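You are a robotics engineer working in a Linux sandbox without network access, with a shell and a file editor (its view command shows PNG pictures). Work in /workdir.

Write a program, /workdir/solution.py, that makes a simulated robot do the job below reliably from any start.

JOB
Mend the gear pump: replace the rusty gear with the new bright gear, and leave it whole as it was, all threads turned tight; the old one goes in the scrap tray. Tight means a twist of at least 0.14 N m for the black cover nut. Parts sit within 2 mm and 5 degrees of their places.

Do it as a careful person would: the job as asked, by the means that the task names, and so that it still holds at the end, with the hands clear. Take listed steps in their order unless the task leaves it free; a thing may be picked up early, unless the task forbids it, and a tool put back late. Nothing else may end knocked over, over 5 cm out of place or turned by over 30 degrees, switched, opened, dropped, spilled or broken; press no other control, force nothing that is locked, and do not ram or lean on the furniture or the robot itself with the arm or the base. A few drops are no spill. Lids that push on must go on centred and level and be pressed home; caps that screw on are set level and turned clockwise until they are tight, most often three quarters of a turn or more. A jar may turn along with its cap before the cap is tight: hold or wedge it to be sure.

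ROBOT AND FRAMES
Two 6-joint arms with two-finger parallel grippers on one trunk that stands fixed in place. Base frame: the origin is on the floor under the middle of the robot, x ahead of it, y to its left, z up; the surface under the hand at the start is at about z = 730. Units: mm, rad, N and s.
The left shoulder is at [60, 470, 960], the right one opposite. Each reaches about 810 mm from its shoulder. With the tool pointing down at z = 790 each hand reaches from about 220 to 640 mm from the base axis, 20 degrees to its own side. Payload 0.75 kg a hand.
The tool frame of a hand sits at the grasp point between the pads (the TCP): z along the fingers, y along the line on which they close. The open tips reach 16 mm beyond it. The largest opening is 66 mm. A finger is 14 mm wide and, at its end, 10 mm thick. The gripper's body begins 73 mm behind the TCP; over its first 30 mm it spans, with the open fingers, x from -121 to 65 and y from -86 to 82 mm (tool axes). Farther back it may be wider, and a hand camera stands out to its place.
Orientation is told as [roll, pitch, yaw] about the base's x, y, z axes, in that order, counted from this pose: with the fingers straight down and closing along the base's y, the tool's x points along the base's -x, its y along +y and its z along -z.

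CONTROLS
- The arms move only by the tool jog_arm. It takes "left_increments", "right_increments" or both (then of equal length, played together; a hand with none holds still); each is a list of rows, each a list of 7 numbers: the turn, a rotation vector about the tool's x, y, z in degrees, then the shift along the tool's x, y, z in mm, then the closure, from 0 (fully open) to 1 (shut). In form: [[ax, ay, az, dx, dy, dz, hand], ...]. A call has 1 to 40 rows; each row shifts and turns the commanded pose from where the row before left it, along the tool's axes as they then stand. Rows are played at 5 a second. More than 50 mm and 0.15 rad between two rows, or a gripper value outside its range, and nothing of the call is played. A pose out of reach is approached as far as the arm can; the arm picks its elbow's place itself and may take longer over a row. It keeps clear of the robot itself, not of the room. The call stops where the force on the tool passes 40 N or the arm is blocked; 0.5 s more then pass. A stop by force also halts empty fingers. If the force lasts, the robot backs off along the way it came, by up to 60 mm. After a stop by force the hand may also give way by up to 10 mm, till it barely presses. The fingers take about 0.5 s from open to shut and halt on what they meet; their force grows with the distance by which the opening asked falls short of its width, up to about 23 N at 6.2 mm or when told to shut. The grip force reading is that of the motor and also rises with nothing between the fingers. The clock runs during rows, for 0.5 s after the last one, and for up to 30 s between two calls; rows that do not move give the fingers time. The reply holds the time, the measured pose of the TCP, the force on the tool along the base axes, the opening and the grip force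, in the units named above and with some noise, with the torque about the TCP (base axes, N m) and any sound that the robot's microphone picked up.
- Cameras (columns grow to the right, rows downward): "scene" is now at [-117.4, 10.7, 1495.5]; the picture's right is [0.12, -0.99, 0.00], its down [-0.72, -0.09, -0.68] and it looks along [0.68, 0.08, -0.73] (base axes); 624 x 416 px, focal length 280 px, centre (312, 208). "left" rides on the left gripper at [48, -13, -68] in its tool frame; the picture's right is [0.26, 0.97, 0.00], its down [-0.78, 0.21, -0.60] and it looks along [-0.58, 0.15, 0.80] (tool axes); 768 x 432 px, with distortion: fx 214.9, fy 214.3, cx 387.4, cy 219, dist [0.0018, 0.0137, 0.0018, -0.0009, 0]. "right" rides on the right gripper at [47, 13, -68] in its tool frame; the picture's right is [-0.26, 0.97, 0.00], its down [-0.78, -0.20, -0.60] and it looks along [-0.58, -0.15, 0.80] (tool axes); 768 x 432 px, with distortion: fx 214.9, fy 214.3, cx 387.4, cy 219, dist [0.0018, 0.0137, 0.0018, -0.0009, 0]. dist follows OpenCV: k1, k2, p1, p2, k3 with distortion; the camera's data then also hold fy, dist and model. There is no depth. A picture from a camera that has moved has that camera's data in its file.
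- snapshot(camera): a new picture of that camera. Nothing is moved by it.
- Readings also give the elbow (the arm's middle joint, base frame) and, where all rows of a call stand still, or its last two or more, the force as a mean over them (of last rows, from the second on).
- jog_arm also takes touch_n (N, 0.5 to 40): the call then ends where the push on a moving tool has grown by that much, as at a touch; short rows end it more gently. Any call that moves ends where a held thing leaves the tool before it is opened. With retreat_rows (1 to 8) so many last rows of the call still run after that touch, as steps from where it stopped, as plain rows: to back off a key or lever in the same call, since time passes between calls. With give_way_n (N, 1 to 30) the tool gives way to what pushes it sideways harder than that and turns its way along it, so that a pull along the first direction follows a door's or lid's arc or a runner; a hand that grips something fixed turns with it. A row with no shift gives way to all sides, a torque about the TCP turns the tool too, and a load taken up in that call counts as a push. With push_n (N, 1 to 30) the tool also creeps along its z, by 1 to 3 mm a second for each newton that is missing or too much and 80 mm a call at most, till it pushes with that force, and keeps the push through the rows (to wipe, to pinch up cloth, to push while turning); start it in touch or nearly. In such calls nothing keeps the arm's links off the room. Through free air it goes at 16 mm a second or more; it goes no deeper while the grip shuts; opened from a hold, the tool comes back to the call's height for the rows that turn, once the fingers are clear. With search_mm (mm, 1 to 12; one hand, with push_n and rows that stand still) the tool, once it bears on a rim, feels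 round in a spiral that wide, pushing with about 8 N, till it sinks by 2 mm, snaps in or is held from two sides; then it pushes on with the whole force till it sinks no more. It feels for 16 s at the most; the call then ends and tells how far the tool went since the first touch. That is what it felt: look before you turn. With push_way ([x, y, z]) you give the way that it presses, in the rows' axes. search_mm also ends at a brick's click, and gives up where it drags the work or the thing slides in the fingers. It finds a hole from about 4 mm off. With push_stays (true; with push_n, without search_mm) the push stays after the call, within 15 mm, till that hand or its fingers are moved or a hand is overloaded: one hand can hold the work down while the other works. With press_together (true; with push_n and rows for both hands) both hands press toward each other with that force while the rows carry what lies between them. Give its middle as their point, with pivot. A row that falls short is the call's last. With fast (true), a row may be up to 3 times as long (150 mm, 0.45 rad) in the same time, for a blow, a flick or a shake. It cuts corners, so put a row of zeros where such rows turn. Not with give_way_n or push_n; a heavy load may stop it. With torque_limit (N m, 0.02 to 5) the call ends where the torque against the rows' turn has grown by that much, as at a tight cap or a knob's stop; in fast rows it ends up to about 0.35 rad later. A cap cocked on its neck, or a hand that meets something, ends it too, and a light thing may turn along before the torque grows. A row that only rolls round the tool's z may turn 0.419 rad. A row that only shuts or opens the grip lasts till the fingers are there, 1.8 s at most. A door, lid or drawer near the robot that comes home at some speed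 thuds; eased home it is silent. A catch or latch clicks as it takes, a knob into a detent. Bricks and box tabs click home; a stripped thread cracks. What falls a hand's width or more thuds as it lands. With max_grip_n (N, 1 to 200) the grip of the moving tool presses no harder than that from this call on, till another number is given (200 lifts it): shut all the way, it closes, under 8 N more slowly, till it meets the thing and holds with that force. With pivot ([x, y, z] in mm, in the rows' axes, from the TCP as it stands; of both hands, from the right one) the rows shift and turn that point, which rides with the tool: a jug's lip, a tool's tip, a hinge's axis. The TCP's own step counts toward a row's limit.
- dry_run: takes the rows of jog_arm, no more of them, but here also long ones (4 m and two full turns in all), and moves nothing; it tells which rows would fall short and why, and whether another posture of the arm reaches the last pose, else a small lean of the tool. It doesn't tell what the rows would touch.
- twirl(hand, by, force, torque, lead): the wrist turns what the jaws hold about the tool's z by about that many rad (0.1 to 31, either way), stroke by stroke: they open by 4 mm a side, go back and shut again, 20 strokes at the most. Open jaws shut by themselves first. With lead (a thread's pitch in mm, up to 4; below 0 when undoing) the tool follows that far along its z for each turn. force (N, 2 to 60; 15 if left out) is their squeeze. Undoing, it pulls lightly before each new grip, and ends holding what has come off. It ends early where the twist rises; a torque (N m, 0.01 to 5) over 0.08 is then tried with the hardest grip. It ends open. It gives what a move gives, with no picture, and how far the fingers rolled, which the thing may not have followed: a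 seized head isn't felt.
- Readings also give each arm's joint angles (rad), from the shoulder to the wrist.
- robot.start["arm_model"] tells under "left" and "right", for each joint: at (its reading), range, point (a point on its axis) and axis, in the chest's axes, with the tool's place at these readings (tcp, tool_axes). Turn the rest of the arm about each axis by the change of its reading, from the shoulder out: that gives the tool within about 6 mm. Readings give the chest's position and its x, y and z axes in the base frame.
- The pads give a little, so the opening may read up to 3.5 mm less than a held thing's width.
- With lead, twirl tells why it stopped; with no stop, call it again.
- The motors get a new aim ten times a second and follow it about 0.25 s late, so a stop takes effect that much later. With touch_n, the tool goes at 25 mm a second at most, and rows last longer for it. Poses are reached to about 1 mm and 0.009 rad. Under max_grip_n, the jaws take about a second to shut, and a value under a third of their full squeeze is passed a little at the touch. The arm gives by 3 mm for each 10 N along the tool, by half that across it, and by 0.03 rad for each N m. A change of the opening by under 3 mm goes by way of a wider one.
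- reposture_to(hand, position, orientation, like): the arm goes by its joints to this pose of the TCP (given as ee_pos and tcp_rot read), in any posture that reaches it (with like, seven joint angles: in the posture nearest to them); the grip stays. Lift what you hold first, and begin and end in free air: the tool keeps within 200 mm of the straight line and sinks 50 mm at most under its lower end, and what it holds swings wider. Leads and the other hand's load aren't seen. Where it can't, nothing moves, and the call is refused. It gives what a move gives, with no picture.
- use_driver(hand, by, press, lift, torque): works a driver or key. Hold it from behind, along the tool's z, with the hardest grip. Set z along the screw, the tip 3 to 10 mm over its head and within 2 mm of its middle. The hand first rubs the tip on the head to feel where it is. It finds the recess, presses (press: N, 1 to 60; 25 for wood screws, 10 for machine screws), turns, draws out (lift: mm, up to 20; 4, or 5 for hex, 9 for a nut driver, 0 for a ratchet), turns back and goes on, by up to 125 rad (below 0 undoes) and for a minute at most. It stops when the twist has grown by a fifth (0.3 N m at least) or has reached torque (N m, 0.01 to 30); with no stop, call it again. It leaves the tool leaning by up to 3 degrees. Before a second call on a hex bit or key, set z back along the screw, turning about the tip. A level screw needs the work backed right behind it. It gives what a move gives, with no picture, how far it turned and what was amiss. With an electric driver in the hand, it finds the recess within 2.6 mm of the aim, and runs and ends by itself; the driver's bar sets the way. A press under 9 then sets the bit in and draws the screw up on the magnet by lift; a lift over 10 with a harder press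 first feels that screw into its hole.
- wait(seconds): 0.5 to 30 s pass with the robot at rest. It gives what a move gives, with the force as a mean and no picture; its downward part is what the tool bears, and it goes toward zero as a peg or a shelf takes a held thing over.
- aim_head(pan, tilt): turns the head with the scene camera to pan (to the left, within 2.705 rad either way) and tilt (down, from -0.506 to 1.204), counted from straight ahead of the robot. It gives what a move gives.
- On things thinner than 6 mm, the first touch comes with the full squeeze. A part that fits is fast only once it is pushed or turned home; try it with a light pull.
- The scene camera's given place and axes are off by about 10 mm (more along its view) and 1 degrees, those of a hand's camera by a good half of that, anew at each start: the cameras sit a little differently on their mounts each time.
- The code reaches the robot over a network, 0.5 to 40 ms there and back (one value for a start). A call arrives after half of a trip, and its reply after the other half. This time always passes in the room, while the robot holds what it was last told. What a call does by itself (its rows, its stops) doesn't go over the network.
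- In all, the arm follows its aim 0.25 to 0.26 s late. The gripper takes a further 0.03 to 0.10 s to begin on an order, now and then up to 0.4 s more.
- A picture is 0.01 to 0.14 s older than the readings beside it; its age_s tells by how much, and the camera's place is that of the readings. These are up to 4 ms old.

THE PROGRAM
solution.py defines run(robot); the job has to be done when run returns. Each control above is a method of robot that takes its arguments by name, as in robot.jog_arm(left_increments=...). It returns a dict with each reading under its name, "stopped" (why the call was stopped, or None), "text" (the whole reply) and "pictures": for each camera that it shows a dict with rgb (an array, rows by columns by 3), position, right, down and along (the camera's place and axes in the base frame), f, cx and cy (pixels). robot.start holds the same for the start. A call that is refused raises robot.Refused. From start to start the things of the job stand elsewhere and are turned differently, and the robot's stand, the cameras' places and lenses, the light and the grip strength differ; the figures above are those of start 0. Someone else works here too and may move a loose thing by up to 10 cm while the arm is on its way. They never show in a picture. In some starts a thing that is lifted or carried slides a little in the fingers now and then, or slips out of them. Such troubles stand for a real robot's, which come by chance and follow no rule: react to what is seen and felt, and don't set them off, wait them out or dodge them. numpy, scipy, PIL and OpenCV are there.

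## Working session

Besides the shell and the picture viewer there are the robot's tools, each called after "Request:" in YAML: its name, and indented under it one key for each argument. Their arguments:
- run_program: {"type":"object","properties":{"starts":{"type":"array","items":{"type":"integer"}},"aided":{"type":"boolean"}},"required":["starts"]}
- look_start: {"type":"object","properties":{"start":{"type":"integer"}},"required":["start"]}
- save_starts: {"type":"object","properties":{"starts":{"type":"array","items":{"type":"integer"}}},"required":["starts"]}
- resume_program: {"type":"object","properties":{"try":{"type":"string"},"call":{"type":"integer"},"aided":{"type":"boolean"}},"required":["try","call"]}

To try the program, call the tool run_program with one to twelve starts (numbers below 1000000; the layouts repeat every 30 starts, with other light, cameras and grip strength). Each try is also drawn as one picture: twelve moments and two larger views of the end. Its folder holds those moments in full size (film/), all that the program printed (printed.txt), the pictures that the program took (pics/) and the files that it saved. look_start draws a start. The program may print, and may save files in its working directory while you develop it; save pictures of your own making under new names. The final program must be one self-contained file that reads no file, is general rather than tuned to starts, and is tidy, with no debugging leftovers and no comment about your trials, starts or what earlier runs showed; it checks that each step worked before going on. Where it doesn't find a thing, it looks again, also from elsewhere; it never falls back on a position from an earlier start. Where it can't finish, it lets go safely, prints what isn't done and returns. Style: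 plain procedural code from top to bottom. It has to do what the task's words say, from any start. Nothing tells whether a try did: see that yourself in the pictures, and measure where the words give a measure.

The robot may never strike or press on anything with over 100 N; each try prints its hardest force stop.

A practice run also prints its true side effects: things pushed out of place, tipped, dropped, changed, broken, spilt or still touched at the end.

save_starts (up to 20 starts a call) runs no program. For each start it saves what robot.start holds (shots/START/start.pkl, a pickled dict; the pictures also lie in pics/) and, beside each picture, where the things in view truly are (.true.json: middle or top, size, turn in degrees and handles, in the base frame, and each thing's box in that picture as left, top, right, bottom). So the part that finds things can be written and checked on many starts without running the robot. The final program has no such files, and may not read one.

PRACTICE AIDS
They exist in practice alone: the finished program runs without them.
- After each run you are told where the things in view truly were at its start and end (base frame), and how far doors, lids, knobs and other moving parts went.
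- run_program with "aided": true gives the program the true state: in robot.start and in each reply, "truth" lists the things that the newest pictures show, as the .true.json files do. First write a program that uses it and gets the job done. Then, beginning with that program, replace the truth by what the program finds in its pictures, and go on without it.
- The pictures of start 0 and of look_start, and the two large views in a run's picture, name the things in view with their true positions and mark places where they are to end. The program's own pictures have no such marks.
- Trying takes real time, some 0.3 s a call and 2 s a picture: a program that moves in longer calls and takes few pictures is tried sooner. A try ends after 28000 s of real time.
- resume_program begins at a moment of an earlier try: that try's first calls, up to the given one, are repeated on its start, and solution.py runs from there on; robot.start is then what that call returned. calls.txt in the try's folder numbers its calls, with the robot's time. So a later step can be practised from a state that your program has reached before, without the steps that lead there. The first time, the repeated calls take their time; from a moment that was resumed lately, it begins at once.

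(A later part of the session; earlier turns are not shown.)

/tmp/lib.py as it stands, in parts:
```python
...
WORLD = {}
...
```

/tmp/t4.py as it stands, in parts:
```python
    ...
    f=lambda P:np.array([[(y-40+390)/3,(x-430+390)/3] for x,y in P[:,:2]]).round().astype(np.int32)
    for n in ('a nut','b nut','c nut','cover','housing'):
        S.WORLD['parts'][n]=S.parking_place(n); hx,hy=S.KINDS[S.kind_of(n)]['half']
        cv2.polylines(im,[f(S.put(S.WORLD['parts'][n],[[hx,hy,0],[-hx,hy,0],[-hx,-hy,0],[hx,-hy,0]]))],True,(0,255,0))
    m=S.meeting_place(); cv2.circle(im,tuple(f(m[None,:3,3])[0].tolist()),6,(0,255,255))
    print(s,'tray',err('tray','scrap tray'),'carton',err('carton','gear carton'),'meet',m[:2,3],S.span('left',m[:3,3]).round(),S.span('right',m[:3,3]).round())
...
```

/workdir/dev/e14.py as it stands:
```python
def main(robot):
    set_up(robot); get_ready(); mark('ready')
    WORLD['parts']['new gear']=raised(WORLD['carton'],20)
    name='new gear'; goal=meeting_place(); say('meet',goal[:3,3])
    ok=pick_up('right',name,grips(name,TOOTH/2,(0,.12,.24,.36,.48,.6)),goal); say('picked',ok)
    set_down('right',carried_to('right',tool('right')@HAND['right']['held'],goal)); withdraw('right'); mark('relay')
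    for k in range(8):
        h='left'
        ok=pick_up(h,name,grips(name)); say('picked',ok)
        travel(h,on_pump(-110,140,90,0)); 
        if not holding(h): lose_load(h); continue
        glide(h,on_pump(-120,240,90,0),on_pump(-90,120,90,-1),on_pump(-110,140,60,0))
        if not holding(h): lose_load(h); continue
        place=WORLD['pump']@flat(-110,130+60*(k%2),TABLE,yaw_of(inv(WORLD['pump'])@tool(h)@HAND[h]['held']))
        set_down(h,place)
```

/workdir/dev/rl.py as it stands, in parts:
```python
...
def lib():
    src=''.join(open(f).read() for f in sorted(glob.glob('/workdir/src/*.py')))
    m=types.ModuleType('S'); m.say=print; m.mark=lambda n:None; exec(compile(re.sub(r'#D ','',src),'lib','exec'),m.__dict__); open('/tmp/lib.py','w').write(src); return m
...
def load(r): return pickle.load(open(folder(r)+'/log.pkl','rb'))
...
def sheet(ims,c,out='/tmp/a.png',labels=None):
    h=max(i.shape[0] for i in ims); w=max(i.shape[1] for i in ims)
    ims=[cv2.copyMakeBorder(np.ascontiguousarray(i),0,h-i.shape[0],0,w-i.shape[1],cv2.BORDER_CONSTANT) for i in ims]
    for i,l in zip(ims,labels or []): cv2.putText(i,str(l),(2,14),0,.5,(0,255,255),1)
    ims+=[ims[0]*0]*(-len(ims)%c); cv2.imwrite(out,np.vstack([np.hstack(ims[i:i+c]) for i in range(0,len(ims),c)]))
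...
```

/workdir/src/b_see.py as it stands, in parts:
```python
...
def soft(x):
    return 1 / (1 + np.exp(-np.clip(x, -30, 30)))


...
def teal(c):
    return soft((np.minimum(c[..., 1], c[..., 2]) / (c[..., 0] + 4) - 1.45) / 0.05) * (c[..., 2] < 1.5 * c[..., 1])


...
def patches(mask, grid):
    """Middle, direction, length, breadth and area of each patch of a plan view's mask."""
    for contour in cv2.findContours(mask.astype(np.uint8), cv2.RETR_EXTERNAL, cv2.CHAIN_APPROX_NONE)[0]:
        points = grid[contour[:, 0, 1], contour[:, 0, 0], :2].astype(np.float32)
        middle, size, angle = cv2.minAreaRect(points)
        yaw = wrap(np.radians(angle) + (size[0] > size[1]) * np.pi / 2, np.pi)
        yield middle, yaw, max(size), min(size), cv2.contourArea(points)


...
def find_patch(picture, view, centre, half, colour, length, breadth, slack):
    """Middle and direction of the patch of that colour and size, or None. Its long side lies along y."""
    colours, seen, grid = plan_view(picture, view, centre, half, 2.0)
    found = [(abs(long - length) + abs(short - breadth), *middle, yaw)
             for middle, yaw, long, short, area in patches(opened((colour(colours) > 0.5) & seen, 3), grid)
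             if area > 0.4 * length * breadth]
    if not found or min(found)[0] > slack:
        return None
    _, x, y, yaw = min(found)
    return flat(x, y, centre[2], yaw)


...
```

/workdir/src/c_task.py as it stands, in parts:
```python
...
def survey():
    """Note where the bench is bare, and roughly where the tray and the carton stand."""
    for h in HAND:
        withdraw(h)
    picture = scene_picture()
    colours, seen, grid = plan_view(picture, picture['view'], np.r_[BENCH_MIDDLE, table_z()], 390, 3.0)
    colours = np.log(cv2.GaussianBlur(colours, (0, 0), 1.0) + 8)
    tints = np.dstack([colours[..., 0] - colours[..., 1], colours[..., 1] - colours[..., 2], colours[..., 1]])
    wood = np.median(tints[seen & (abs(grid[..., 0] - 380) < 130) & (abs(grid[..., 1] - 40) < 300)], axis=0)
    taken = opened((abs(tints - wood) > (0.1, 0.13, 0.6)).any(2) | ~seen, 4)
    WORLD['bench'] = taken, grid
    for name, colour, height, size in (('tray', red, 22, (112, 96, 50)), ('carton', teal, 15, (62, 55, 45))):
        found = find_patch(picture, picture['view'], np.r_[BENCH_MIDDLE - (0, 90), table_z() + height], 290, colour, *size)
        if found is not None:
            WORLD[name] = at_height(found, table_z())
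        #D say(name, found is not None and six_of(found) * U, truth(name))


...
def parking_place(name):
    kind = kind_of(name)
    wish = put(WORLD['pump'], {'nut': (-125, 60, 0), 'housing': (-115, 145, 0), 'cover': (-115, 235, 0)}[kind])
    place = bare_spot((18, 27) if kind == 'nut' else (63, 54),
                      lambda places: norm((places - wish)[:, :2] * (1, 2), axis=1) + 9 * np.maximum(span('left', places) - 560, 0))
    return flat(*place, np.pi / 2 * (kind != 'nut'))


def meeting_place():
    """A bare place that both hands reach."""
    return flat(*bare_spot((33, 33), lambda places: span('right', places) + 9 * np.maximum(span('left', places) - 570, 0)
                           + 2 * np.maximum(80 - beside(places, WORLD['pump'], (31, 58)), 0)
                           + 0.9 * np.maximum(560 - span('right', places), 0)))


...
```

View /tmp/a.png

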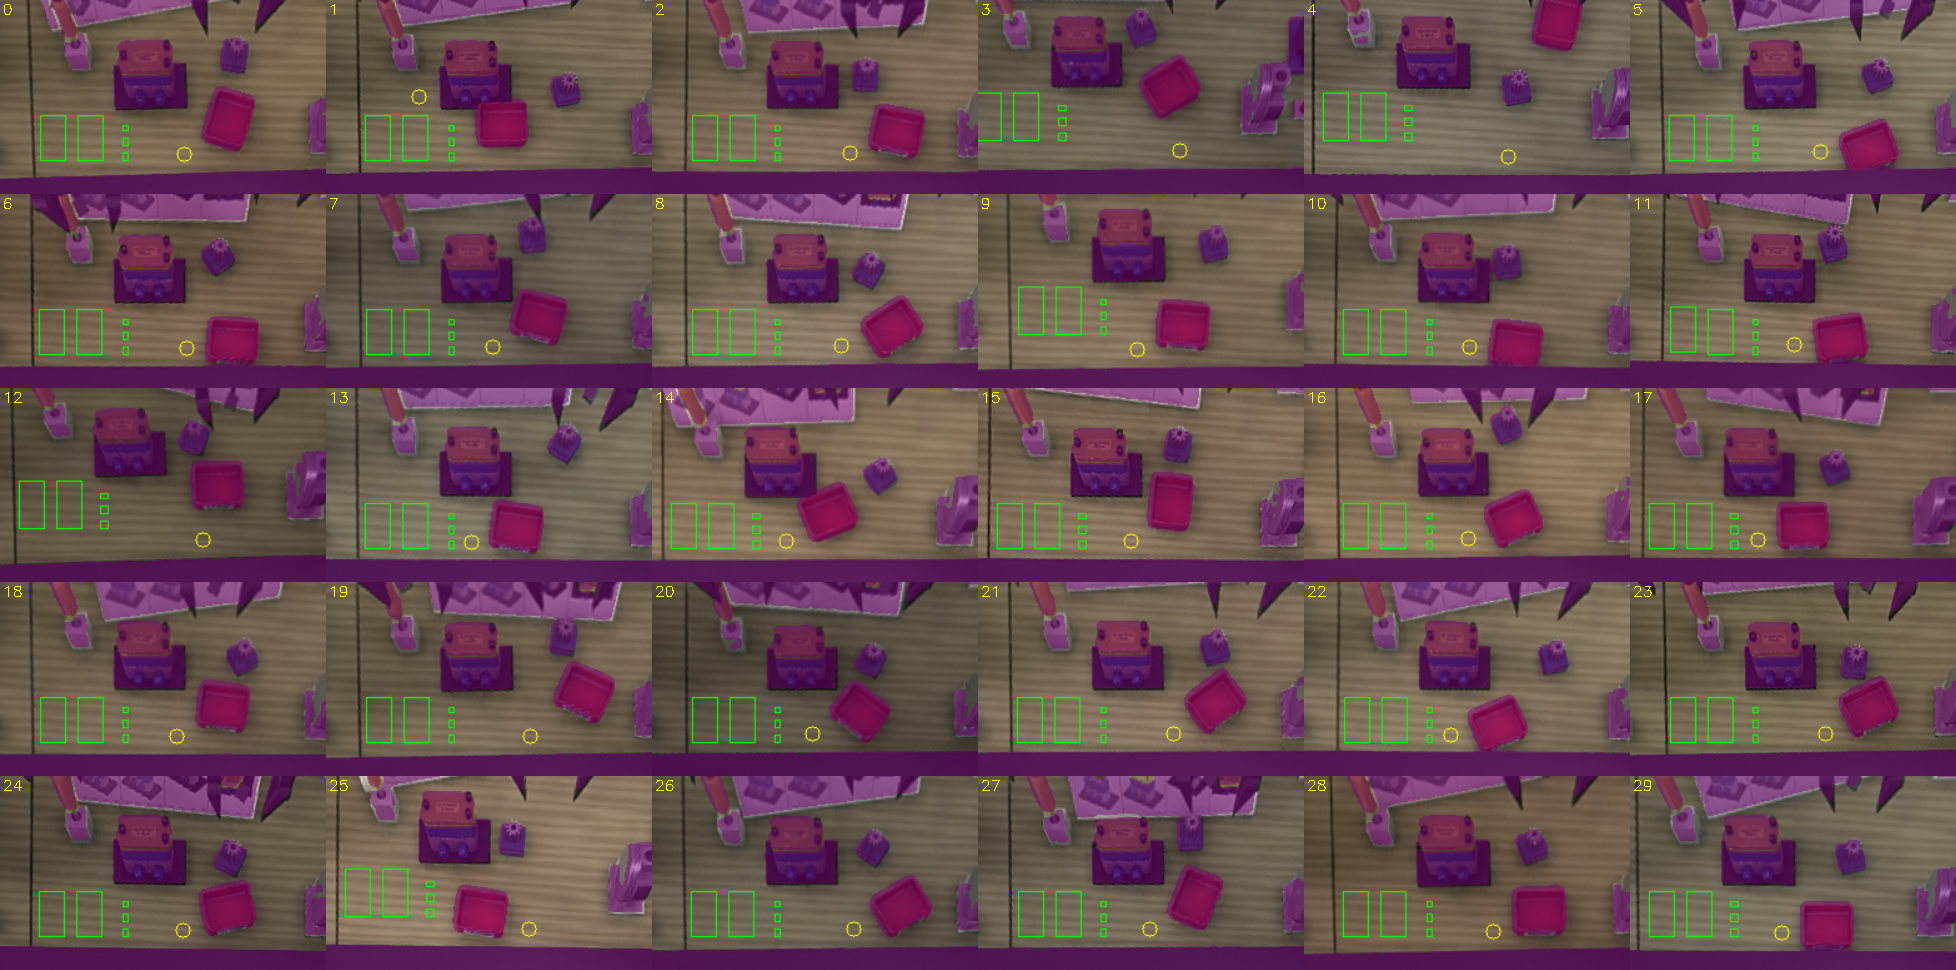

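```bash
cd /workdir && cat > /tmp/t5.py <<'EOF'
import sys,time,json; sys.path.insert(0,'/workdir/dev')
from rl import *
S=lib(); ims=[]
for s in range(30):
    st=pickle.load(open('/workdir/shots/%d/start.pkl'%s,'rb')); im=np.asarray(st['pictures']['scene']['rgb'])
    T={t['name']:t for t in json.load(open('/workdir/shots/%d/pics/000_scene.true.json'%s))['things']}
    l,t,r,b=T['gear carton']['box']; c=im[t:b+1,l:r+1].reshape(-1,3).astype(float); k=c[:,2]>1.25*c[:,0]
    l2,t2,r2,b2=T['blue gear housing']['box']; d=im[t2:b2+1,l2:r2+1].reshape(-1,3).astype(float); k2=d[:,2]>1.5*d[:,0]
    m=np.median(c[k],0); n=np.median(d[k2],0); print(s,m,(m[1:]/m[:2]).round(2),k.mean().round(2),'housing',n,(n[1:]/n[:2]).round(2))
    x,y=(l+r)//2,(t+b)//2; ims.append(cv2.resize(im[y-20:y+20,x-20:x+20,::-1],None,fx=5,fy=5,interpolation=cv2.INTER_NEAREST))
sheet(ims,10)
EOF
python /tmp/t5.py
```

```text
0 [43.  60.5 71. ] [1.41 1.17] 0.39 housing [23. 37. 69.] [1.61 1.86]
1 [36.  55.5 69.5] [1.54 1.25] 0.51 housing [23. 34. 70.] [1.48 2.06]
2 [38. 53. 68.] [1.39 1.28] 0.36 housing [25. 37. 71.] [1.48 1.92]
3 [37. 53. 68.] [1.43 1.28] 0.53 housing [19. 32. 61.] [1.68 1.91]
4 [38. 58. 77.] [1.53 1.33] 0.58 housing [21. 38. 76.] [1.81 2.  ]
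5 [40. 61. 77.] [1.52 1.26] 0.46 housing [27. 46. 88.] [1.7  1.91]
6 [34. 46. 57.] [1.35 1.24] 0.36 housing [25. 38. 72.] [1.52 1.89]
7 [38. 53. 71.] [1.39 1.34] 0.48 housing [21. 35. 68.] [1.67 1.94]
8 [41. 60. 76.] [1.46 1.27] 0.3 housing [28. 44. 83.] [1.57 1.89]
9 [42. 62. 77.] [1.48 1.24] 0.49 housing [25. 40. 75.] [1.6  1.88]
10 [38. 53. 67.] [1.39 1.26] 0.34 housing [26. 40. 74.] [1.54 1.85]
11 [40. 60. 75.] [1.5  1.25] 0.55 housing [23. 38. 77.] [1.65 2.03]
12 [34. 48. 60.] [1.41 1.25] 0.47 housing [18. 30. 57.] [1.67 1.9 ]
13 [42. 63. 78.] [1.5  1.24] 0.42 housing [25.5 42.  82. ] [1.65 1.95]
14 [48. 67. 85.] [1.4  1.27] 0.31 housing [29. 43. 81.] [1.48 1.88]
15 [40.  55.  69.5] [1.38 1.26] 0.49 housing [26. 39. 77.] [1.5  1.97]
16 [50. 70. 84.] [1.4 1.2] 0.35 housing [28. 44. 82.] [1.57 1.86]
17 [38. 53. 66.] [1.39 1.25] 0.34 housing [26. 40. 77.] [1.54 1.92]
18 [39. 54. 69.] [1.38 1.28] 0.39 housing [24.  36.  68.5] [1.5 1.9]
19 [43. 57. 71.] [1.33 1.25] 0.6 housing [22. 35. 67.] [1.59 1.91]
20 [29. 43. 54.] [1.48 1.26] 0.35 housing [18. 29. 56.] [1.61 1.93]
21 [42.  60.  74.5] [1.43 1.24] 0.42 housing [26. 43. 82.] [1.65 1.91]
22 [43.5 63.  79. ] [1.45 1.25] 0.53 housing [27. 41. 79.] [1.52 1.93]
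23 [37. 54. 64.] [1.46 1.19] 0.48 housing [23.  38.5 70.5] [1.67 1.83]
24 [33. 49. 61.] [1.48 1.24] 0.49 housing [19. 33. 67.] [1.74 2.03]
25 [49. 64. 79.] [1.31 1.23] 0.59 housing [28. 44. 86.] [1.57 1.95]
26 [33.5 49.  60.5] [1.46 1.23] 0.39 housing [20. 32. 64.] [1.6 2. ]
27 [36. 52. 67.] [1.44 1.29] 0.59 housing [22.  36.5 72. ] [1.66 1.97]
28 [37. 52. 64.] [1.41 1.23] 0.29 housing [22. 34. 63.] [1.55 1.85]
29 [38. 56. 71.] [1.47 1.27] 0.43 housing [24. 41. 77.] [1.71 1.88]
```

View /tmp/a.png

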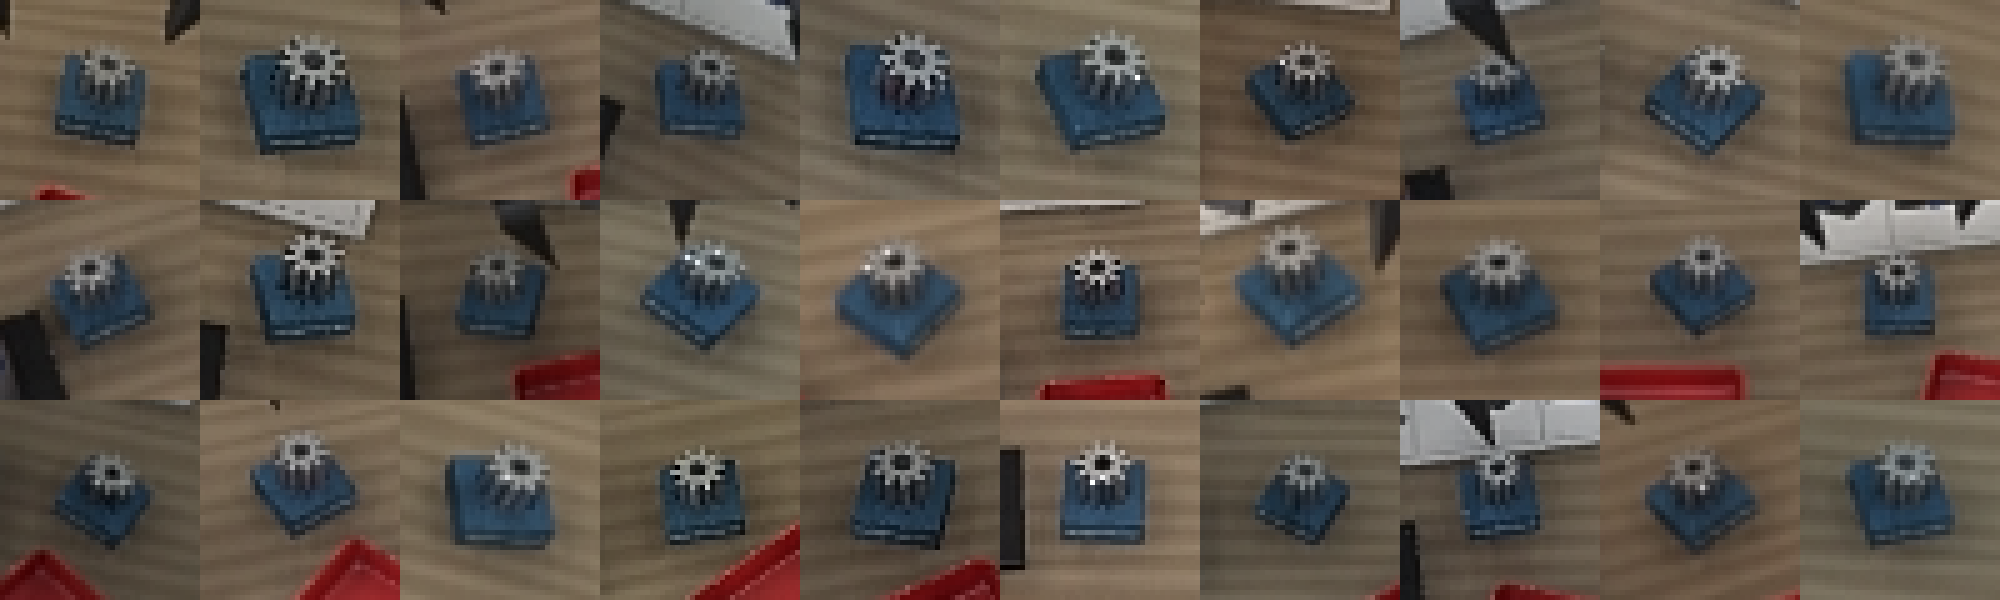

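```bash
cd /workdir && python - <<'EOF'
s=open('src/b_see.py').read()
s=s.replace("return soft((np.minimum(c[..., 1], c[..., 2]) / (c[..., 0] + 4) - 1.45) / 0.05) * (c[..., 2] < 1.5 * c[..., 1])","return soft((c[..., 2] / (c[..., 0] + 4) - 1.25) / 0.05) * (c[..., 2] < 1.55 * c[..., 1])")
s=s.replace("min(size), cv2.contourArea(points)","min(size), cv2.contourArea(cv2.convexHull(points))").replace("area > 0.4 * length * breadth","area > 0.45 * length * breadth")
open('src/b_see.py','w').write(s)
s=open('src/c_task.py').read()
s=s.replace("{'nut': (-125, 60, 0), 'housing': (-115, 145, 0), 'cover': (-115, 235, 0)}","{'nut': (-125, 85, 0), 'housing': (-115, 160, 0), 'cover': (-115, 250, 0)}").replace("(62, 55, 45)","(60, 54, 35)")
open('src/c_task.py','w').write(s)
s=open('/tmp/t4.py').read()
s=s.replace("    for n in ('a nut'","    m=S.meeting_place(); S.WORLD['parts']['new gear']=m\n    for n in ('a nut'").replace("m=S.meeting_place(); cv2","cv2")
open('/tmp/t4.py','w').write(s)
EOF
python /tmp/t4.py; python dev/build.py dev/e14.py
```

```text
0 tray [ 5. -6.] carton [ 8. -2.] meet [271. -11.] 526.0 504.0
1 tray [ 3. -2.] carton [5. 1.] meet [274. 115.] 415.0 622.0
2 tray [ 2. -1.] carton [1. 0.] meet [274. -44.] 557.0 476.0
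3 tray [4. 1.] carton [3. 0.] meet [280. -53.] 568.0 471.0
4 tray [-1. -6.] carton [-1. -5.] meet [265. -59.] 568.0 459.0
5 tray [ 7. -3.] carton [5. 1.] meet [277. -26.] 542.0 493.0
6 tray [2. 1.] carton [1. 3.] meet [271. -17.] 531.0 499.0
7 tray [ 4. -2.] carton [1. 0.] meet [274.  31.] 489.0 544.0
8 tray [ 5. -1.] carton [2. 0.] meet [277. -23.] 539.0 496.0
9 tray [-1. -5.] carton [ 5. -3.] meet [268.  49.] 470.0 558.0
10 tray [-0.  2.] carton [-0. -0.] meet [274.  34.] 486.0 547.0
11 tray [3. 4.] carton [-3.  2.] meet [280.  37.] 486.0 552.0
12 tray [ 8. -6.] carton [-2. -1.] meet [277. -56.] 569.0 467.0
13 tray [1. 1.] carton [1. 1.] meet [274.  85.] 441.0 594.0
14 tray [ 2. -0.] carton [0. 1.] meet [274. 109.] 420.0 617.0
15 tray [-1.  1.] carton [-6.  1.] meet [274.  64.] 459.0 575.0
16 tray [6. 1.] carton [2. 6.] meet [280.  37.] 486.0 552.0
17 tray [3. 0.] carton [2. 1.] meet [277. 124.] 409.0 632.0
18 tray [2. 0.] carton [4. 2.] meet [271.   7.] 509.0 521.0
19 tray [ 5. -5.] carton [ 3. -4.] meet [271. -59.] 570.0 461.0
20 tray [6. 2.] carton [0. 5.] meet [277.  46.] 477.0 559.0
21 tray [4. 2.] carton [2. 3.] meet [277. -38.] 553.0 483.0
22 tray [5. 1.] carton [1. 1.] meet [277.  82.] 445.0 592.0
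23 tray [9. 1.] carton [5. 2.] meet [277. -38.] 553.0 483.0
24 tray [-2. -0.] carton [-6. -1.] meet [271.  -8.] 523.0 507.0
25 tray [1. 2.] carton [-2.  2.] meet [274. -56.] 568.0 465.0
26 tray [5. 0.] carton [4. 1.] meet [274. -53.] 565.0 468.0
27 tray [ 2. -1.] carton [0. 0.] meet [274.  19.] 500.0 533.0
28 tray [-2. -8.] carton [ 4. -3.] meet [268. -23.] 535.0 492.0
29 tray [-5. -4.] carton [-1. -4.] meet [265.  67.] 453.0 574.0
```

Request:
run_program:
  starts: [0,1,2,3,4,9,16,25]
  aided: true

```text
start 0: the program ran to its end; ended at 149 s after 81 calls; force stops 0; side effects: none; picture: runs/019_start0/film.png
truly, at the start (base frame, mm): bright gear middle [484.0, -128.0, 764.0], turned -99.0 degrees; blue gear housing middle [425.0, 70.0, 792.0], turned -90.0 degrees; gold pump cover middle [425.0, 70.0, 814.0], turned -90.0 degrees; black cover nut middle [425.0, 116.0, 827.0], turned -90.0 degrees; black cover nut middle [407.0, 27.0, 827.0], turned -90.0 degrees; black cover nut middle [442.0, 27.0, 827.0], turned -90.0 degrees; scrap tray top [334.0, -110.0, 734.0], turned 162.0 degrees; yellow nut driver middle [495.0, 230.0, 804.0], turned -90.0 degrees; scrap tray middle [334.0, -110.0, 744.0], turned 162.0 degrees; forged piston middle [315.0, -341.0, 791.0], turned -90.0 degrees; gear carton middle [484.0, -128.0, 740.0], turned -99.0 degrees; black guide plate middle [293.0, 478.0, 764.0], turned -90.0 degrees
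truly, at the end (base frame, mm): bright gear middle [413.0, -125.0, 749.0], turned -93.0 degrees; blue gear housing middle [425.0, 70.0, 792.0], turned -90.0 degrees; gold pump cover middle [425.0, 70.0, 814.0], turned -90.0 degrees; black cover nut middle [425.0, 116.0, 827.0], turned -90.0 degrees; black cover nut middle [407.0, 27.0, 827.0], turned -90.0 degrees; black cover nut middle [442.0, 27.0, 827.0], turned -90.0 degrees; scrap tray top [334.0, -110.0, 734.0], turned 162.0 degrees; scrap tray middle [334.0, -110.0, 744.0], turned 162.0 degrees; forged piston middle [315.0, -341.0, 791.0], turned -90.0 degrees; gear carton middle [482.0, -126.0, 740.0], turned -98.0 degrees; red pin button middle [315.0, -447.0, 747.0], turned 90.0 degrees; steel wrist pin middle [315.0, -495.0, 769.0], turned 90.0 degrees; yellow nut driver middle [495.0, 230.0, 804.0], turned -90.0 degrees; gear pump leaflet middle [688.0, 103.0, 863.0], turned -81.0 degrees
Traceback (most recent call last):
  File "solution.py", line 1218, in run
    main(robot)
    ~~~~^^^^^^^
  File "solution.py", line 1241, in main
    ok=pick_up(h,name,grips(name)); say('picked',ok)
  File "solution.py", line 1138, in pick_up
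    part = find_part(h, name)
  File "solution.py", line 1077, in find_part
    raise Trouble('the %s is not to be seen' % name)
<run_path>.Trouble: the new gear is not to be seen

calls 81 cpu 21

start 1: the program ran to its end; ended at 486 s after 388 calls; force stops 0; side effects: none; picture: runs/019_start1/film.png
truly, at the start (base frame, mm): bright gear middle [407.0, -144.0, 764.0], turned -78.0 degrees; blue gear housing middle [425.0, 71.0, 792.0], turned -90.0 degrees; gold pump cover middle [425.0, 71.0, 814.0], turned -90.0 degrees; black cover nut middle [425.0, 116.0, 827.0], turned -90.0 degrees; black cover nut middle [407.0, 27.0, 827.0], turned -90.0 degrees; black cover nut middle [442.0, 27.0, 827.0], turned -90.0 degrees; scrap tray top [328.0, 8.0, 734.0], turned 90.0 degrees; scrap tray middle [328.0, 8.0, 744.0], turned 90.0 degrees; gear carton middle [407.0, -144.0, 740.0], turned -78.0 degrees; yellow nut driver middle [495.0, 230.0, 804.0], turned -90.0 degrees; forged piston middle [315.0, -341.0, 791.0], turned -90.0 degrees; gear pump leaflet middle [695.0, 55.0, 863.0], turned -83.0 degrees; black guide plate middle [293.0, 478.0, 764.0], turned -90.0 degrees
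truly, at the end (base frame, mm): bright gear middle [314.0, 260.0, 744.0], turned -90.0 degrees; blue gear housing middle [425.0, 71.0, 792.0], turned -90.0 degrees; gold pump cover middle [425.0, 71.0, 814.0], turned -90.0 degrees; black cover nut middle [425.0, 116.0, 827.0], turned -90.0 degrees; black cover nut middle [407.0, 27.0, 827.0], turned -90.0 degrees; black cover nut middle [442.0, 27.0, 827.0], turned -90.0 degrees; scrap tray top [328.0, 8.0, 734.0], turned 90.0 degrees; yellow nut driver middle [495.0, 230.0, 804.0], turned -90.0 degrees; forged piston middle [315.0, -341.0, 791.0], turned -90.0 degrees; black guide plate middle [293.0, 478.0, 764.0], turned -90.0 degrees; scrap tray middle [328.0, 8.0, 744.0], turned 90.0 degrees; red pin button middle [315.0, -447.0, 747.0], turned 90.0 degrees; rocker stud middle [285.0, 538.0, 761.0], turned 90.0 degrees; steel wrist pin middle [315.0, -495.0, 769.0], turned 90.0 degrees; gear carton middle [407.0, -144.0, 740.0], turned -78.0 degrees; rocker stud middle [285.0, 574.0, 761.0], turned 90.0 degrees
calls 388 cpu 38

start 2: the program ran to its end; ended at 496 s after 390 calls; force stops 0; side effects: none; picture: runs/019_start2/film.png
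truly, at the start (base frame, mm): bright gear middle [444.0, -81.0, 764.0], turned -92.0 degrees; blue gear housing middle [425.0, 70.0, 792.0], turned -90.0 degrees; gold pump cover middle [425.0, 70.0, 814.0], turned -90.0 degrees; black cover nut middle [425.0, 116.0, 827.0], turned -90.0 degrees; black cover nut middle [407.0, 27.0, 827.0], turned -90.0 degrees; black cover nut middle [442.0, 27.0, 827.0], turned -90.0 degrees; scrap tray top [309.0, -153.0, 734.0], turned -101.0 degrees; yellow nut driver middle [495.0, 230.0, 804.0], turned -90.0 degrees; scrap tray middle [309.0, -153.0, 744.0], turned -101.0 degrees; gear carton middle [444.0, -81.0, 740.0], turned -92.0 degrees; forged piston middle [315.0, -341.0, 791.0], turned -90.0 degrees; gear pump leaflet middle [660.0, -3.0, 863.0], turned -87.0 degrees; black guide plate middle [293.0, 478.0, 764.0], turned -90.0 degrees; rocker stud middle [285.0, 538.0, 761.0], turned 90.0 degrees; red pin button middle [315.0, -447.0, 747.0], turned 90.0 degrees; rocker stud middle [285.0, 574.0, 761.0], turned 90.0 degrees
truly, at the end (base frame, mm): bright gear middle [315.0, 260.0, 744.0], turned -162.0 degrees; blue gear housing middle [425.0, 70.0, 792.0], turned -90.0 degrees; gold pump cover middle [425.0, 70.0, 814.0], turned -90.0 degrees; black cover nut middle [425.0, 116.0, 827.0], turned -90.0 degrees; black cover nut middle [407.0, 27.0, 827.0], turned -90.0 degrees; black cover nut middle [442.0, 27.0, 827.0], turned -90.0 degrees; scrap tray top [309.0, -153.0, 734.0], turned -101.0 degrees; yellow nut driver middle [495.0, 230.0, 804.0], turned -90.0 degrees; forged piston middle [315.0, -341.0, 791.0], turned -90.0 degrees; black guide plate middle [293.0, 478.0, 764.0], turned -90.0 degrees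; red pin button middle [315.0, -447.0, 747.0], turned 90.0 degrees; rocker stud middle [285.0, 538.0, 761.0], turned 90.0 degrees; steel wrist pin middle [315.0, -495.0, 769.0], turned 90.0 degrees; scrap tray middle [309.0, -153.0, 744.0], turned -101.0 degrees; rocker stud middle [285.0, 574.0, 761.0], turned 90.0 degrees; silver spring retainer middle [285.0, 615.0, 758.0], turned 90.0 degrees
calls 390 cpu 34

start 3: the program ran to its end; ended at 84 s after 48 calls; force stops 0; side effects: none; picture: runs/019_start3/film.png
truly, at the start (base frame, mm): bright gear middle [553.0, 39.0, 764.0], turned -68.0 degrees; blue gear housing middle [475.0, 170.0, 792.0], turned -90.0 degrees; gold pump cover middle [475.0, 170.0, 814.0], turned -90.0 degrees; black cover nut middle [475.0, 216.0, 827.0], turned -90.0 degrees; black cover nut middle [457.0, 127.0, 827.0], turned -90.0 degrees; scrap tray top [410.0, -31.0, 734.0], turned 121.0 degrees; yellow nut driver middle [545.0, 330.0, 804.0], turned -90.0 degrees; scrap tray middle [410.0, -31.0, 744.0], turned 121.0 degrees; forged piston middle [365.0, -241.0, 791.0], turned -90.0 degrees; gear carton middle [553.0, 39.0, 740.0], turned -68.0 degrees; red pin button middle [365.0, -347.0, 747.0], turned 90.0 degrees; black guide plate middle [343.0, 578.0, 764.0], turned -90.0 degrees; gear pump leaflet middle [730.0, 173.0, 863.0], turned -92.0 degrees; steel wrist pin middle [365.0, -395.0, 769.0], turned 90.0 degrees
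truly, at the end (base frame, mm): bright gear middle [553.0, 39.0, 764.0], turned -68.0 degrees; blue gear housing middle [475.0, 170.0, 792.0], turned -90.0 degrees; gold pump cover middle [475.0, 170.0, 814.0], turned -90.0 degrees; black cover nut middle [475.0, 216.0, 827.0], turned -90.0 degrees; black cover nut middle [457.0, 127.0, 827.0], turned -90.0 degrees; black cover nut middle [492.0, 127.0, 827.0], turned -90.0 degrees; scrap tray top [410.0, -31.0, 734.0], turned 121.0 degrees; gear carton middle [553.0, 39.0, 740.0], turned -68.0 degrees; scrap tray middle [410.0, -31.0, 744.0], turned 121.0 degrees; gear pump leaflet middle [730.0, 173.0, 863.0], turned -92.0 degrees; forged piston middle [365.0, -241.0, 791.0], turned -90.0 degrees; yellow nut driver middle [545.0, 330.0, 804.0], turned -90.0 degrees; black guide plate middle [343.0, 578.0, 764.0], turned -90.0 degrees; rocker stud middle [335.0, 638.0, 761.0], turned 90.0 degrees; rocker stud middle [335.0, 674.0, 761.0], turned 90.0 degrees; red pin button middle [365.0, -347.0, 747.0], turned 90.0 degrees
Traceback (most recent call last):
  File "solution.py", line 1218, in run
    main(robot)
    ~~~~^^^^^^^
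  File "solution.py", line 1238, in main
    set_down('right',carried_to('right',tool('right')@HAND['right']['held'],goal)); withdraw('right'); mark('relay')
                                                      ~~~~~~~~~~~~~^^^^^^^^
KeyError: 'held'

calls 48 cpu 15

start 4: the program ran to its end; ended at 464 s after 368 calls; force stops 0; side effects: none; picture: runs/019_start4/film.png
truly, at the start (base frame, mm): bright gear middle [417.0, -73.0, 764.0], turned -78.0 degrees; blue gear housing middle [475.0, 120.0, 792.0], turned -90.0 degrees; gold pump cover middle [475.0, 120.0, 814.0], turned -90.0 degrees; black cover nut middle [475.0, 166.0, 827.0], turned -90.0 degrees; black cover nut middle [457.0, 77.0, 827.0], turned -90.0 degrees; scrap tray top [575.0, -168.0, 734.0], turned -12.0 degrees; yellow nut driver middle [545.0, 280.0, 804.0], turned -90.0 degrees; gear carton middle [417.0, -73.0, 740.0], turned -78.0 degrees; forged piston middle [365.0, -291.0, 791.0], turned -90.0 degrees; scrap tray middle [575.0, -168.0, 744.0], turned -12.0 degrees; red pin button middle [365.0, -397.0, 747.0], turned 90.0 degrees; black guide plate middle [343.0, 528.0, 764.0], turned -90.0 degrees; steel wrist pin middle [365.0, -445.0, 769.0], turned 90.0 degrees
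truly, at the end (base frame, mm): bright gear middle [365.0, 310.0, 744.0], turned -126.0 degrees; blue gear housing middle [475.0, 120.0, 792.0], turned -90.0 degrees; gold pump cover middle [475.0, 120.0, 814.0], turned -90.0 degrees; scrap tray top [575.0, -168.0, 734.0], turned -12.0 degrees; yellow nut driver middle [545.0, 280.0, 804.0], turned -90.0 degrees; forged piston middle [365.0, -291.0, 791.0], turned -90.0 degrees; black guide plate middle [343.0, 528.0, 764.0], turned -90.0 degrees; red pin button middle [365.0, -397.0, 747.0], turned 90.0 degrees; steel wrist pin middle [365.0, -445.0, 769.0], turned 90.0 degrees; rocker stud middle [335.0, 588.0, 761.0], turned 90.0 degrees; rocker stud middle [335.0, 624.0, 761.0], turned 90.0 degrees; silver spring retainer middle [335.0, 665.0, 758.0], turned 90.0 degrees; gear carton middle [417.0, -73.0, 740.0], turned -78.0 degrees; scrap tray middle [575.0, -168.0, 744.0], turned -12.0 degrees; bushed connecting rod middle [365.0, -652.0, 742.0], turned -90.0 degrees; gear pump leaflet middle [774.0, 126.0, 863.0], turned -88.0 degrees
calls 368 cpu 36

start 9: the program ran to its end; ended at 507 s after 395 calls; force stops 0; side effects: none; picture: runs/019_start9/film.png
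truly, at the start (base frame, mm): bright gear middle [500.0, -129.0, 764.0], turned -77.0 degrees; blue gear housing middle [475.0, 70.0, 792.0], turned -90.0 degrees; gold pump cover middle [475.0, 70.0, 814.0], turned -90.0 degrees; black cover nut middle [475.0, 116.0, 827.0], turned -90.0 degrees; black cover nut middle [457.0, 27.0, 827.0], turned -90.0 degrees; black cover nut middle [492.0, 27.0, 827.0], turned -90.0 degrees; scrap tray top [312.0, -56.0, 734.0], turned -96.0 degrees; yellow nut driver middle [545.0, 230.0, 804.0], turned -90.0 degrees; scrap tray middle [312.0, -56.0, 744.0], turned -96.0 degrees; gear carton middle [500.0, -129.0, 740.0], turned -77.0 degrees; forged piston middle [365.0, -341.0, 791.0], turned -90.0 degrees; black guide plate middle [343.0, 478.0, 764.0], turned -90.0 degrees; rocker stud middle [335.0, 538.0, 761.0], turned 90.0 degrees; rocker stud middle [335.0, 574.0, 761.0], turned 90.0 degrees
truly, at the end (base frame, mm): bright gear middle [363.0, 261.0, 744.0], turned -89.0 degrees; blue gear housing middle [475.0, 70.0, 792.0], turned -90.0 degrees; gold pump cover middle [475.0, 70.0, 814.0], turned -90.0 degrees; black cover nut middle [475.0, 116.0, 827.0], turned -90.0 degrees; black cover nut middle [457.0, 27.0, 827.0], turned -90.0 degrees; scrap tray top [312.0, -56.0, 734.0], turned -96.0 degrees; yellow nut driver middle [545.0, 230.0, 804.0], turned -90.0 degrees; forged piston middle [365.0, -341.0, 791.0], turned -90.0 degrees; black guide plate middle [343.0, 478.0, 764.0], turned -90.0 degrees; red pin button middle [365.0, -447.0, 747.0], turned 90.0 degrees; steel wrist pin middle [365.0, -495.0, 769.0], turned 90.0 degrees; rocker stud middle [335.0, 538.0, 761.0], turned 90.0 degrees; rocker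 stud middle [335.0, 574.0, 761.0], turned 90.0 degrees; scrap tray middle [312.0, -56.0, 744.0], turned -96.0 degrees; silver spring retainer middle [335.0, 615.0, 758.0], turned 90.0 degrees; gear carton middle [500.0, -129.0, 740.0], turned -77.0 degrees
calls 395 cpu 36

start 16: the program ran to its end; ended at 497 s after 385 calls; force stops 0; side effects: none; picture: runs/019_start16/film.png
truly, at the start (base frame, mm): bright gear middle [533.0, -61.0, 764.0], turned -67.0 degrees; blue gear housing middle [425.0, 71.0, 792.0], turned -90.0 degrees; gold pump cover middle [425.0, 71.0, 814.0], turned -90.0 degrees; black cover nut middle [425.0, 116.0, 827.0], turned -90.0 degrees; black cover nut middle [407.0, 27.0, 827.0], turned -90.0 degrees; black cover nut middle [442.0, 27.0, 827.0], turned -90.0 degrees; scrap tray top [307.0, -74.0, 734.0], turned -67.0 degrees; yellow nut driver middle [495.0, 230.0, 804.0], turned -90.0 degrees; scrap tray middle [307.0, -74.0, 744.0], turned -67.0 degrees; black guide plate middle [293.0, 478.0, 764.0], turned -90.0 degrees; forged piston middle [315.0, -341.0, 791.0], turned -90.0 degrees; gear carton middle [533.0, -61.0, 740.0], turned -67.0 degrees; rocker stud middle [285.0, 538.0, 761.0], turned 90.0 degrees; rocker stud middle [285.0, 574.0, 761.0], turned 90.0 degrees
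truly, at the end (base frame, mm): bright gear middle [316.0, 262.0, 744.0], turned -90.0 degrees; blue gear housing middle [425.0, 71.0, 792.0], turned -90.0 degrees; gold pump cover middle [425.0, 71.0, 814.0], turned -90.0 degrees; black cover nut middle [425.0, 116.0, 827.0], turned -90.0 degrees; black cover nut middle [442.0, 27.0, 827.0], turned -90.0 degrees; scrap tray top [307.0, -74.0, 734.0], turned -67.0 degrees; forged piston middle [315.0, -341.0, 791.0], turned -90.0 degrees; yellow nut driver middle [495.0, 230.0, 804.0], turned -90.0 degrees; black guide plate middle [293.0, 478.0, 764.0], turned -90.0 degrees; red pin button middle [315.0, -447.0, 747.0], turned 90.0 degrees; steel wrist pin middle [315.0, -495.0, 769.0], turned 90.0 degrees; rocker stud middle [285.0, 538.0, 761.0], turned 90.0 degrees; rocker stud middle [285.0, 574.0, 761.0], turned 90.0 degrees; scrap tray middle [307.0, -74.0, 744.0], turned -67.0 degrees; gear carton middle [533.0, -61.0, 740.0], turned -67.0 degrees
calls 385 cpu 37

start 25: the program ran to its end; ended at 126 s after 75 calls; force stops 0; side effects: none; picture: runs/019_start25/film.png
truly, at the start (base frame, mm): bright gear middle [473.0, -19.0, 764.0], turned -96.0 degrees; blue gear housing middle [475.0, 120.0, 792.0], turned -90.0 degrees; gold pump cover middle [475.0, 120.0, 814.0], turned -90.0 degrees; black cover nut middle [475.0, 166.0, 827.0], turned -90.0 degrees; black cover nut middle [457.0, 77.0, 827.0], turned -90.0 degrees; black cover nut middle [492.0, 77.0, 827.0], turned -90.0 degrees; scrap tray top [298.0, 54.0, 734.0], turned -98.0 degrees; yellow nut driver middle [545.0, 280.0, 804.0], turned -90.0 degrees; scrap tray middle [298.0, 54.0, 744.0], turned -98.0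 degrees; forged piston middle [365.0, -291.0, 791.0], turned -90.0 degrees; black guide plate middle [343.0, 528.0, 764.0], turned -90.0 degrees; gear carton middle [473.0, -19.0, 740.0], turned -96.0 degrees; gear pump leaflet middle [725.0, 148.0, 863.0], turned -79.0 degrees; rocker stud middle [335.0, 588.0, 761.0], turned 90.0 degrees; rocker stud middle [335.0, 624.0, 761.0], turned 90.0 degrees
truly, at the end (base frame, mm): bright gear middle [473.0, -20.0, 764.0], turned -96.0 degrees; blue gear housing middle [475.0, 120.0, 792.0], turned -90.0 degrees; gold pump cover middle [475.0, 120.0, 814.0], turned -90.0 degrees; black cover nut middle [475.0, 166.0, 827.0], turned -90.0 degrees; black cover nut middle [457.0, 77.0, 827.0], turned -90.0 degrees; black cover nut middle [492.0, 77.0, 827.0], turned -90.0 degrees; scrap tray top [298.0, 54.0, 734.0], turned -98.0 degrees; forged piston middle [365.0, -291.0, 791.0], turned -90.0 degrees; yellow nut driver middle [545.0, 280.0, 804.0], turned -90.0 degrees; red pin button middle [365.0, -397.0, 747.0], turned 90.0 degrees; steel wrist pin middle [365.0, -445.0, 769.0], turned 90.0 degrees; scrap tray middle [298.0, 54.0, 744.0], turned -98.0 degrees; black guide plate middle [343.0, 528.0, 764.0], turned -90.0 degrees; gear carton middle [473.0, -19.0, 740.0], turned -96.0 degrees; rocker stud middle [335.0, 588.0, 761.0], turned 90.0 degrees; gear pump leaflet middle [725.0, 148.0, 863.0], turned -79.0 degrees
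Traceback (most recent call last):
  File "solution.py", line 1218, in run
    main(robot)
    ~~~~^^^^^^^
  File "solution.py", line 1243, in main
    if not holding(h): lose_load(h); continue
                       ~~~~~~~~~^^^
  File "solution.py", line 1162, in lose_load
    say('LOST', hand['load'], truth(hand['load'].split()[-1]))
                                    ^^^^^^^^^^^^^^^^^^
AttributeError: 'NoneType' object has no attribute 'split'

calls 75 cpu 16
```

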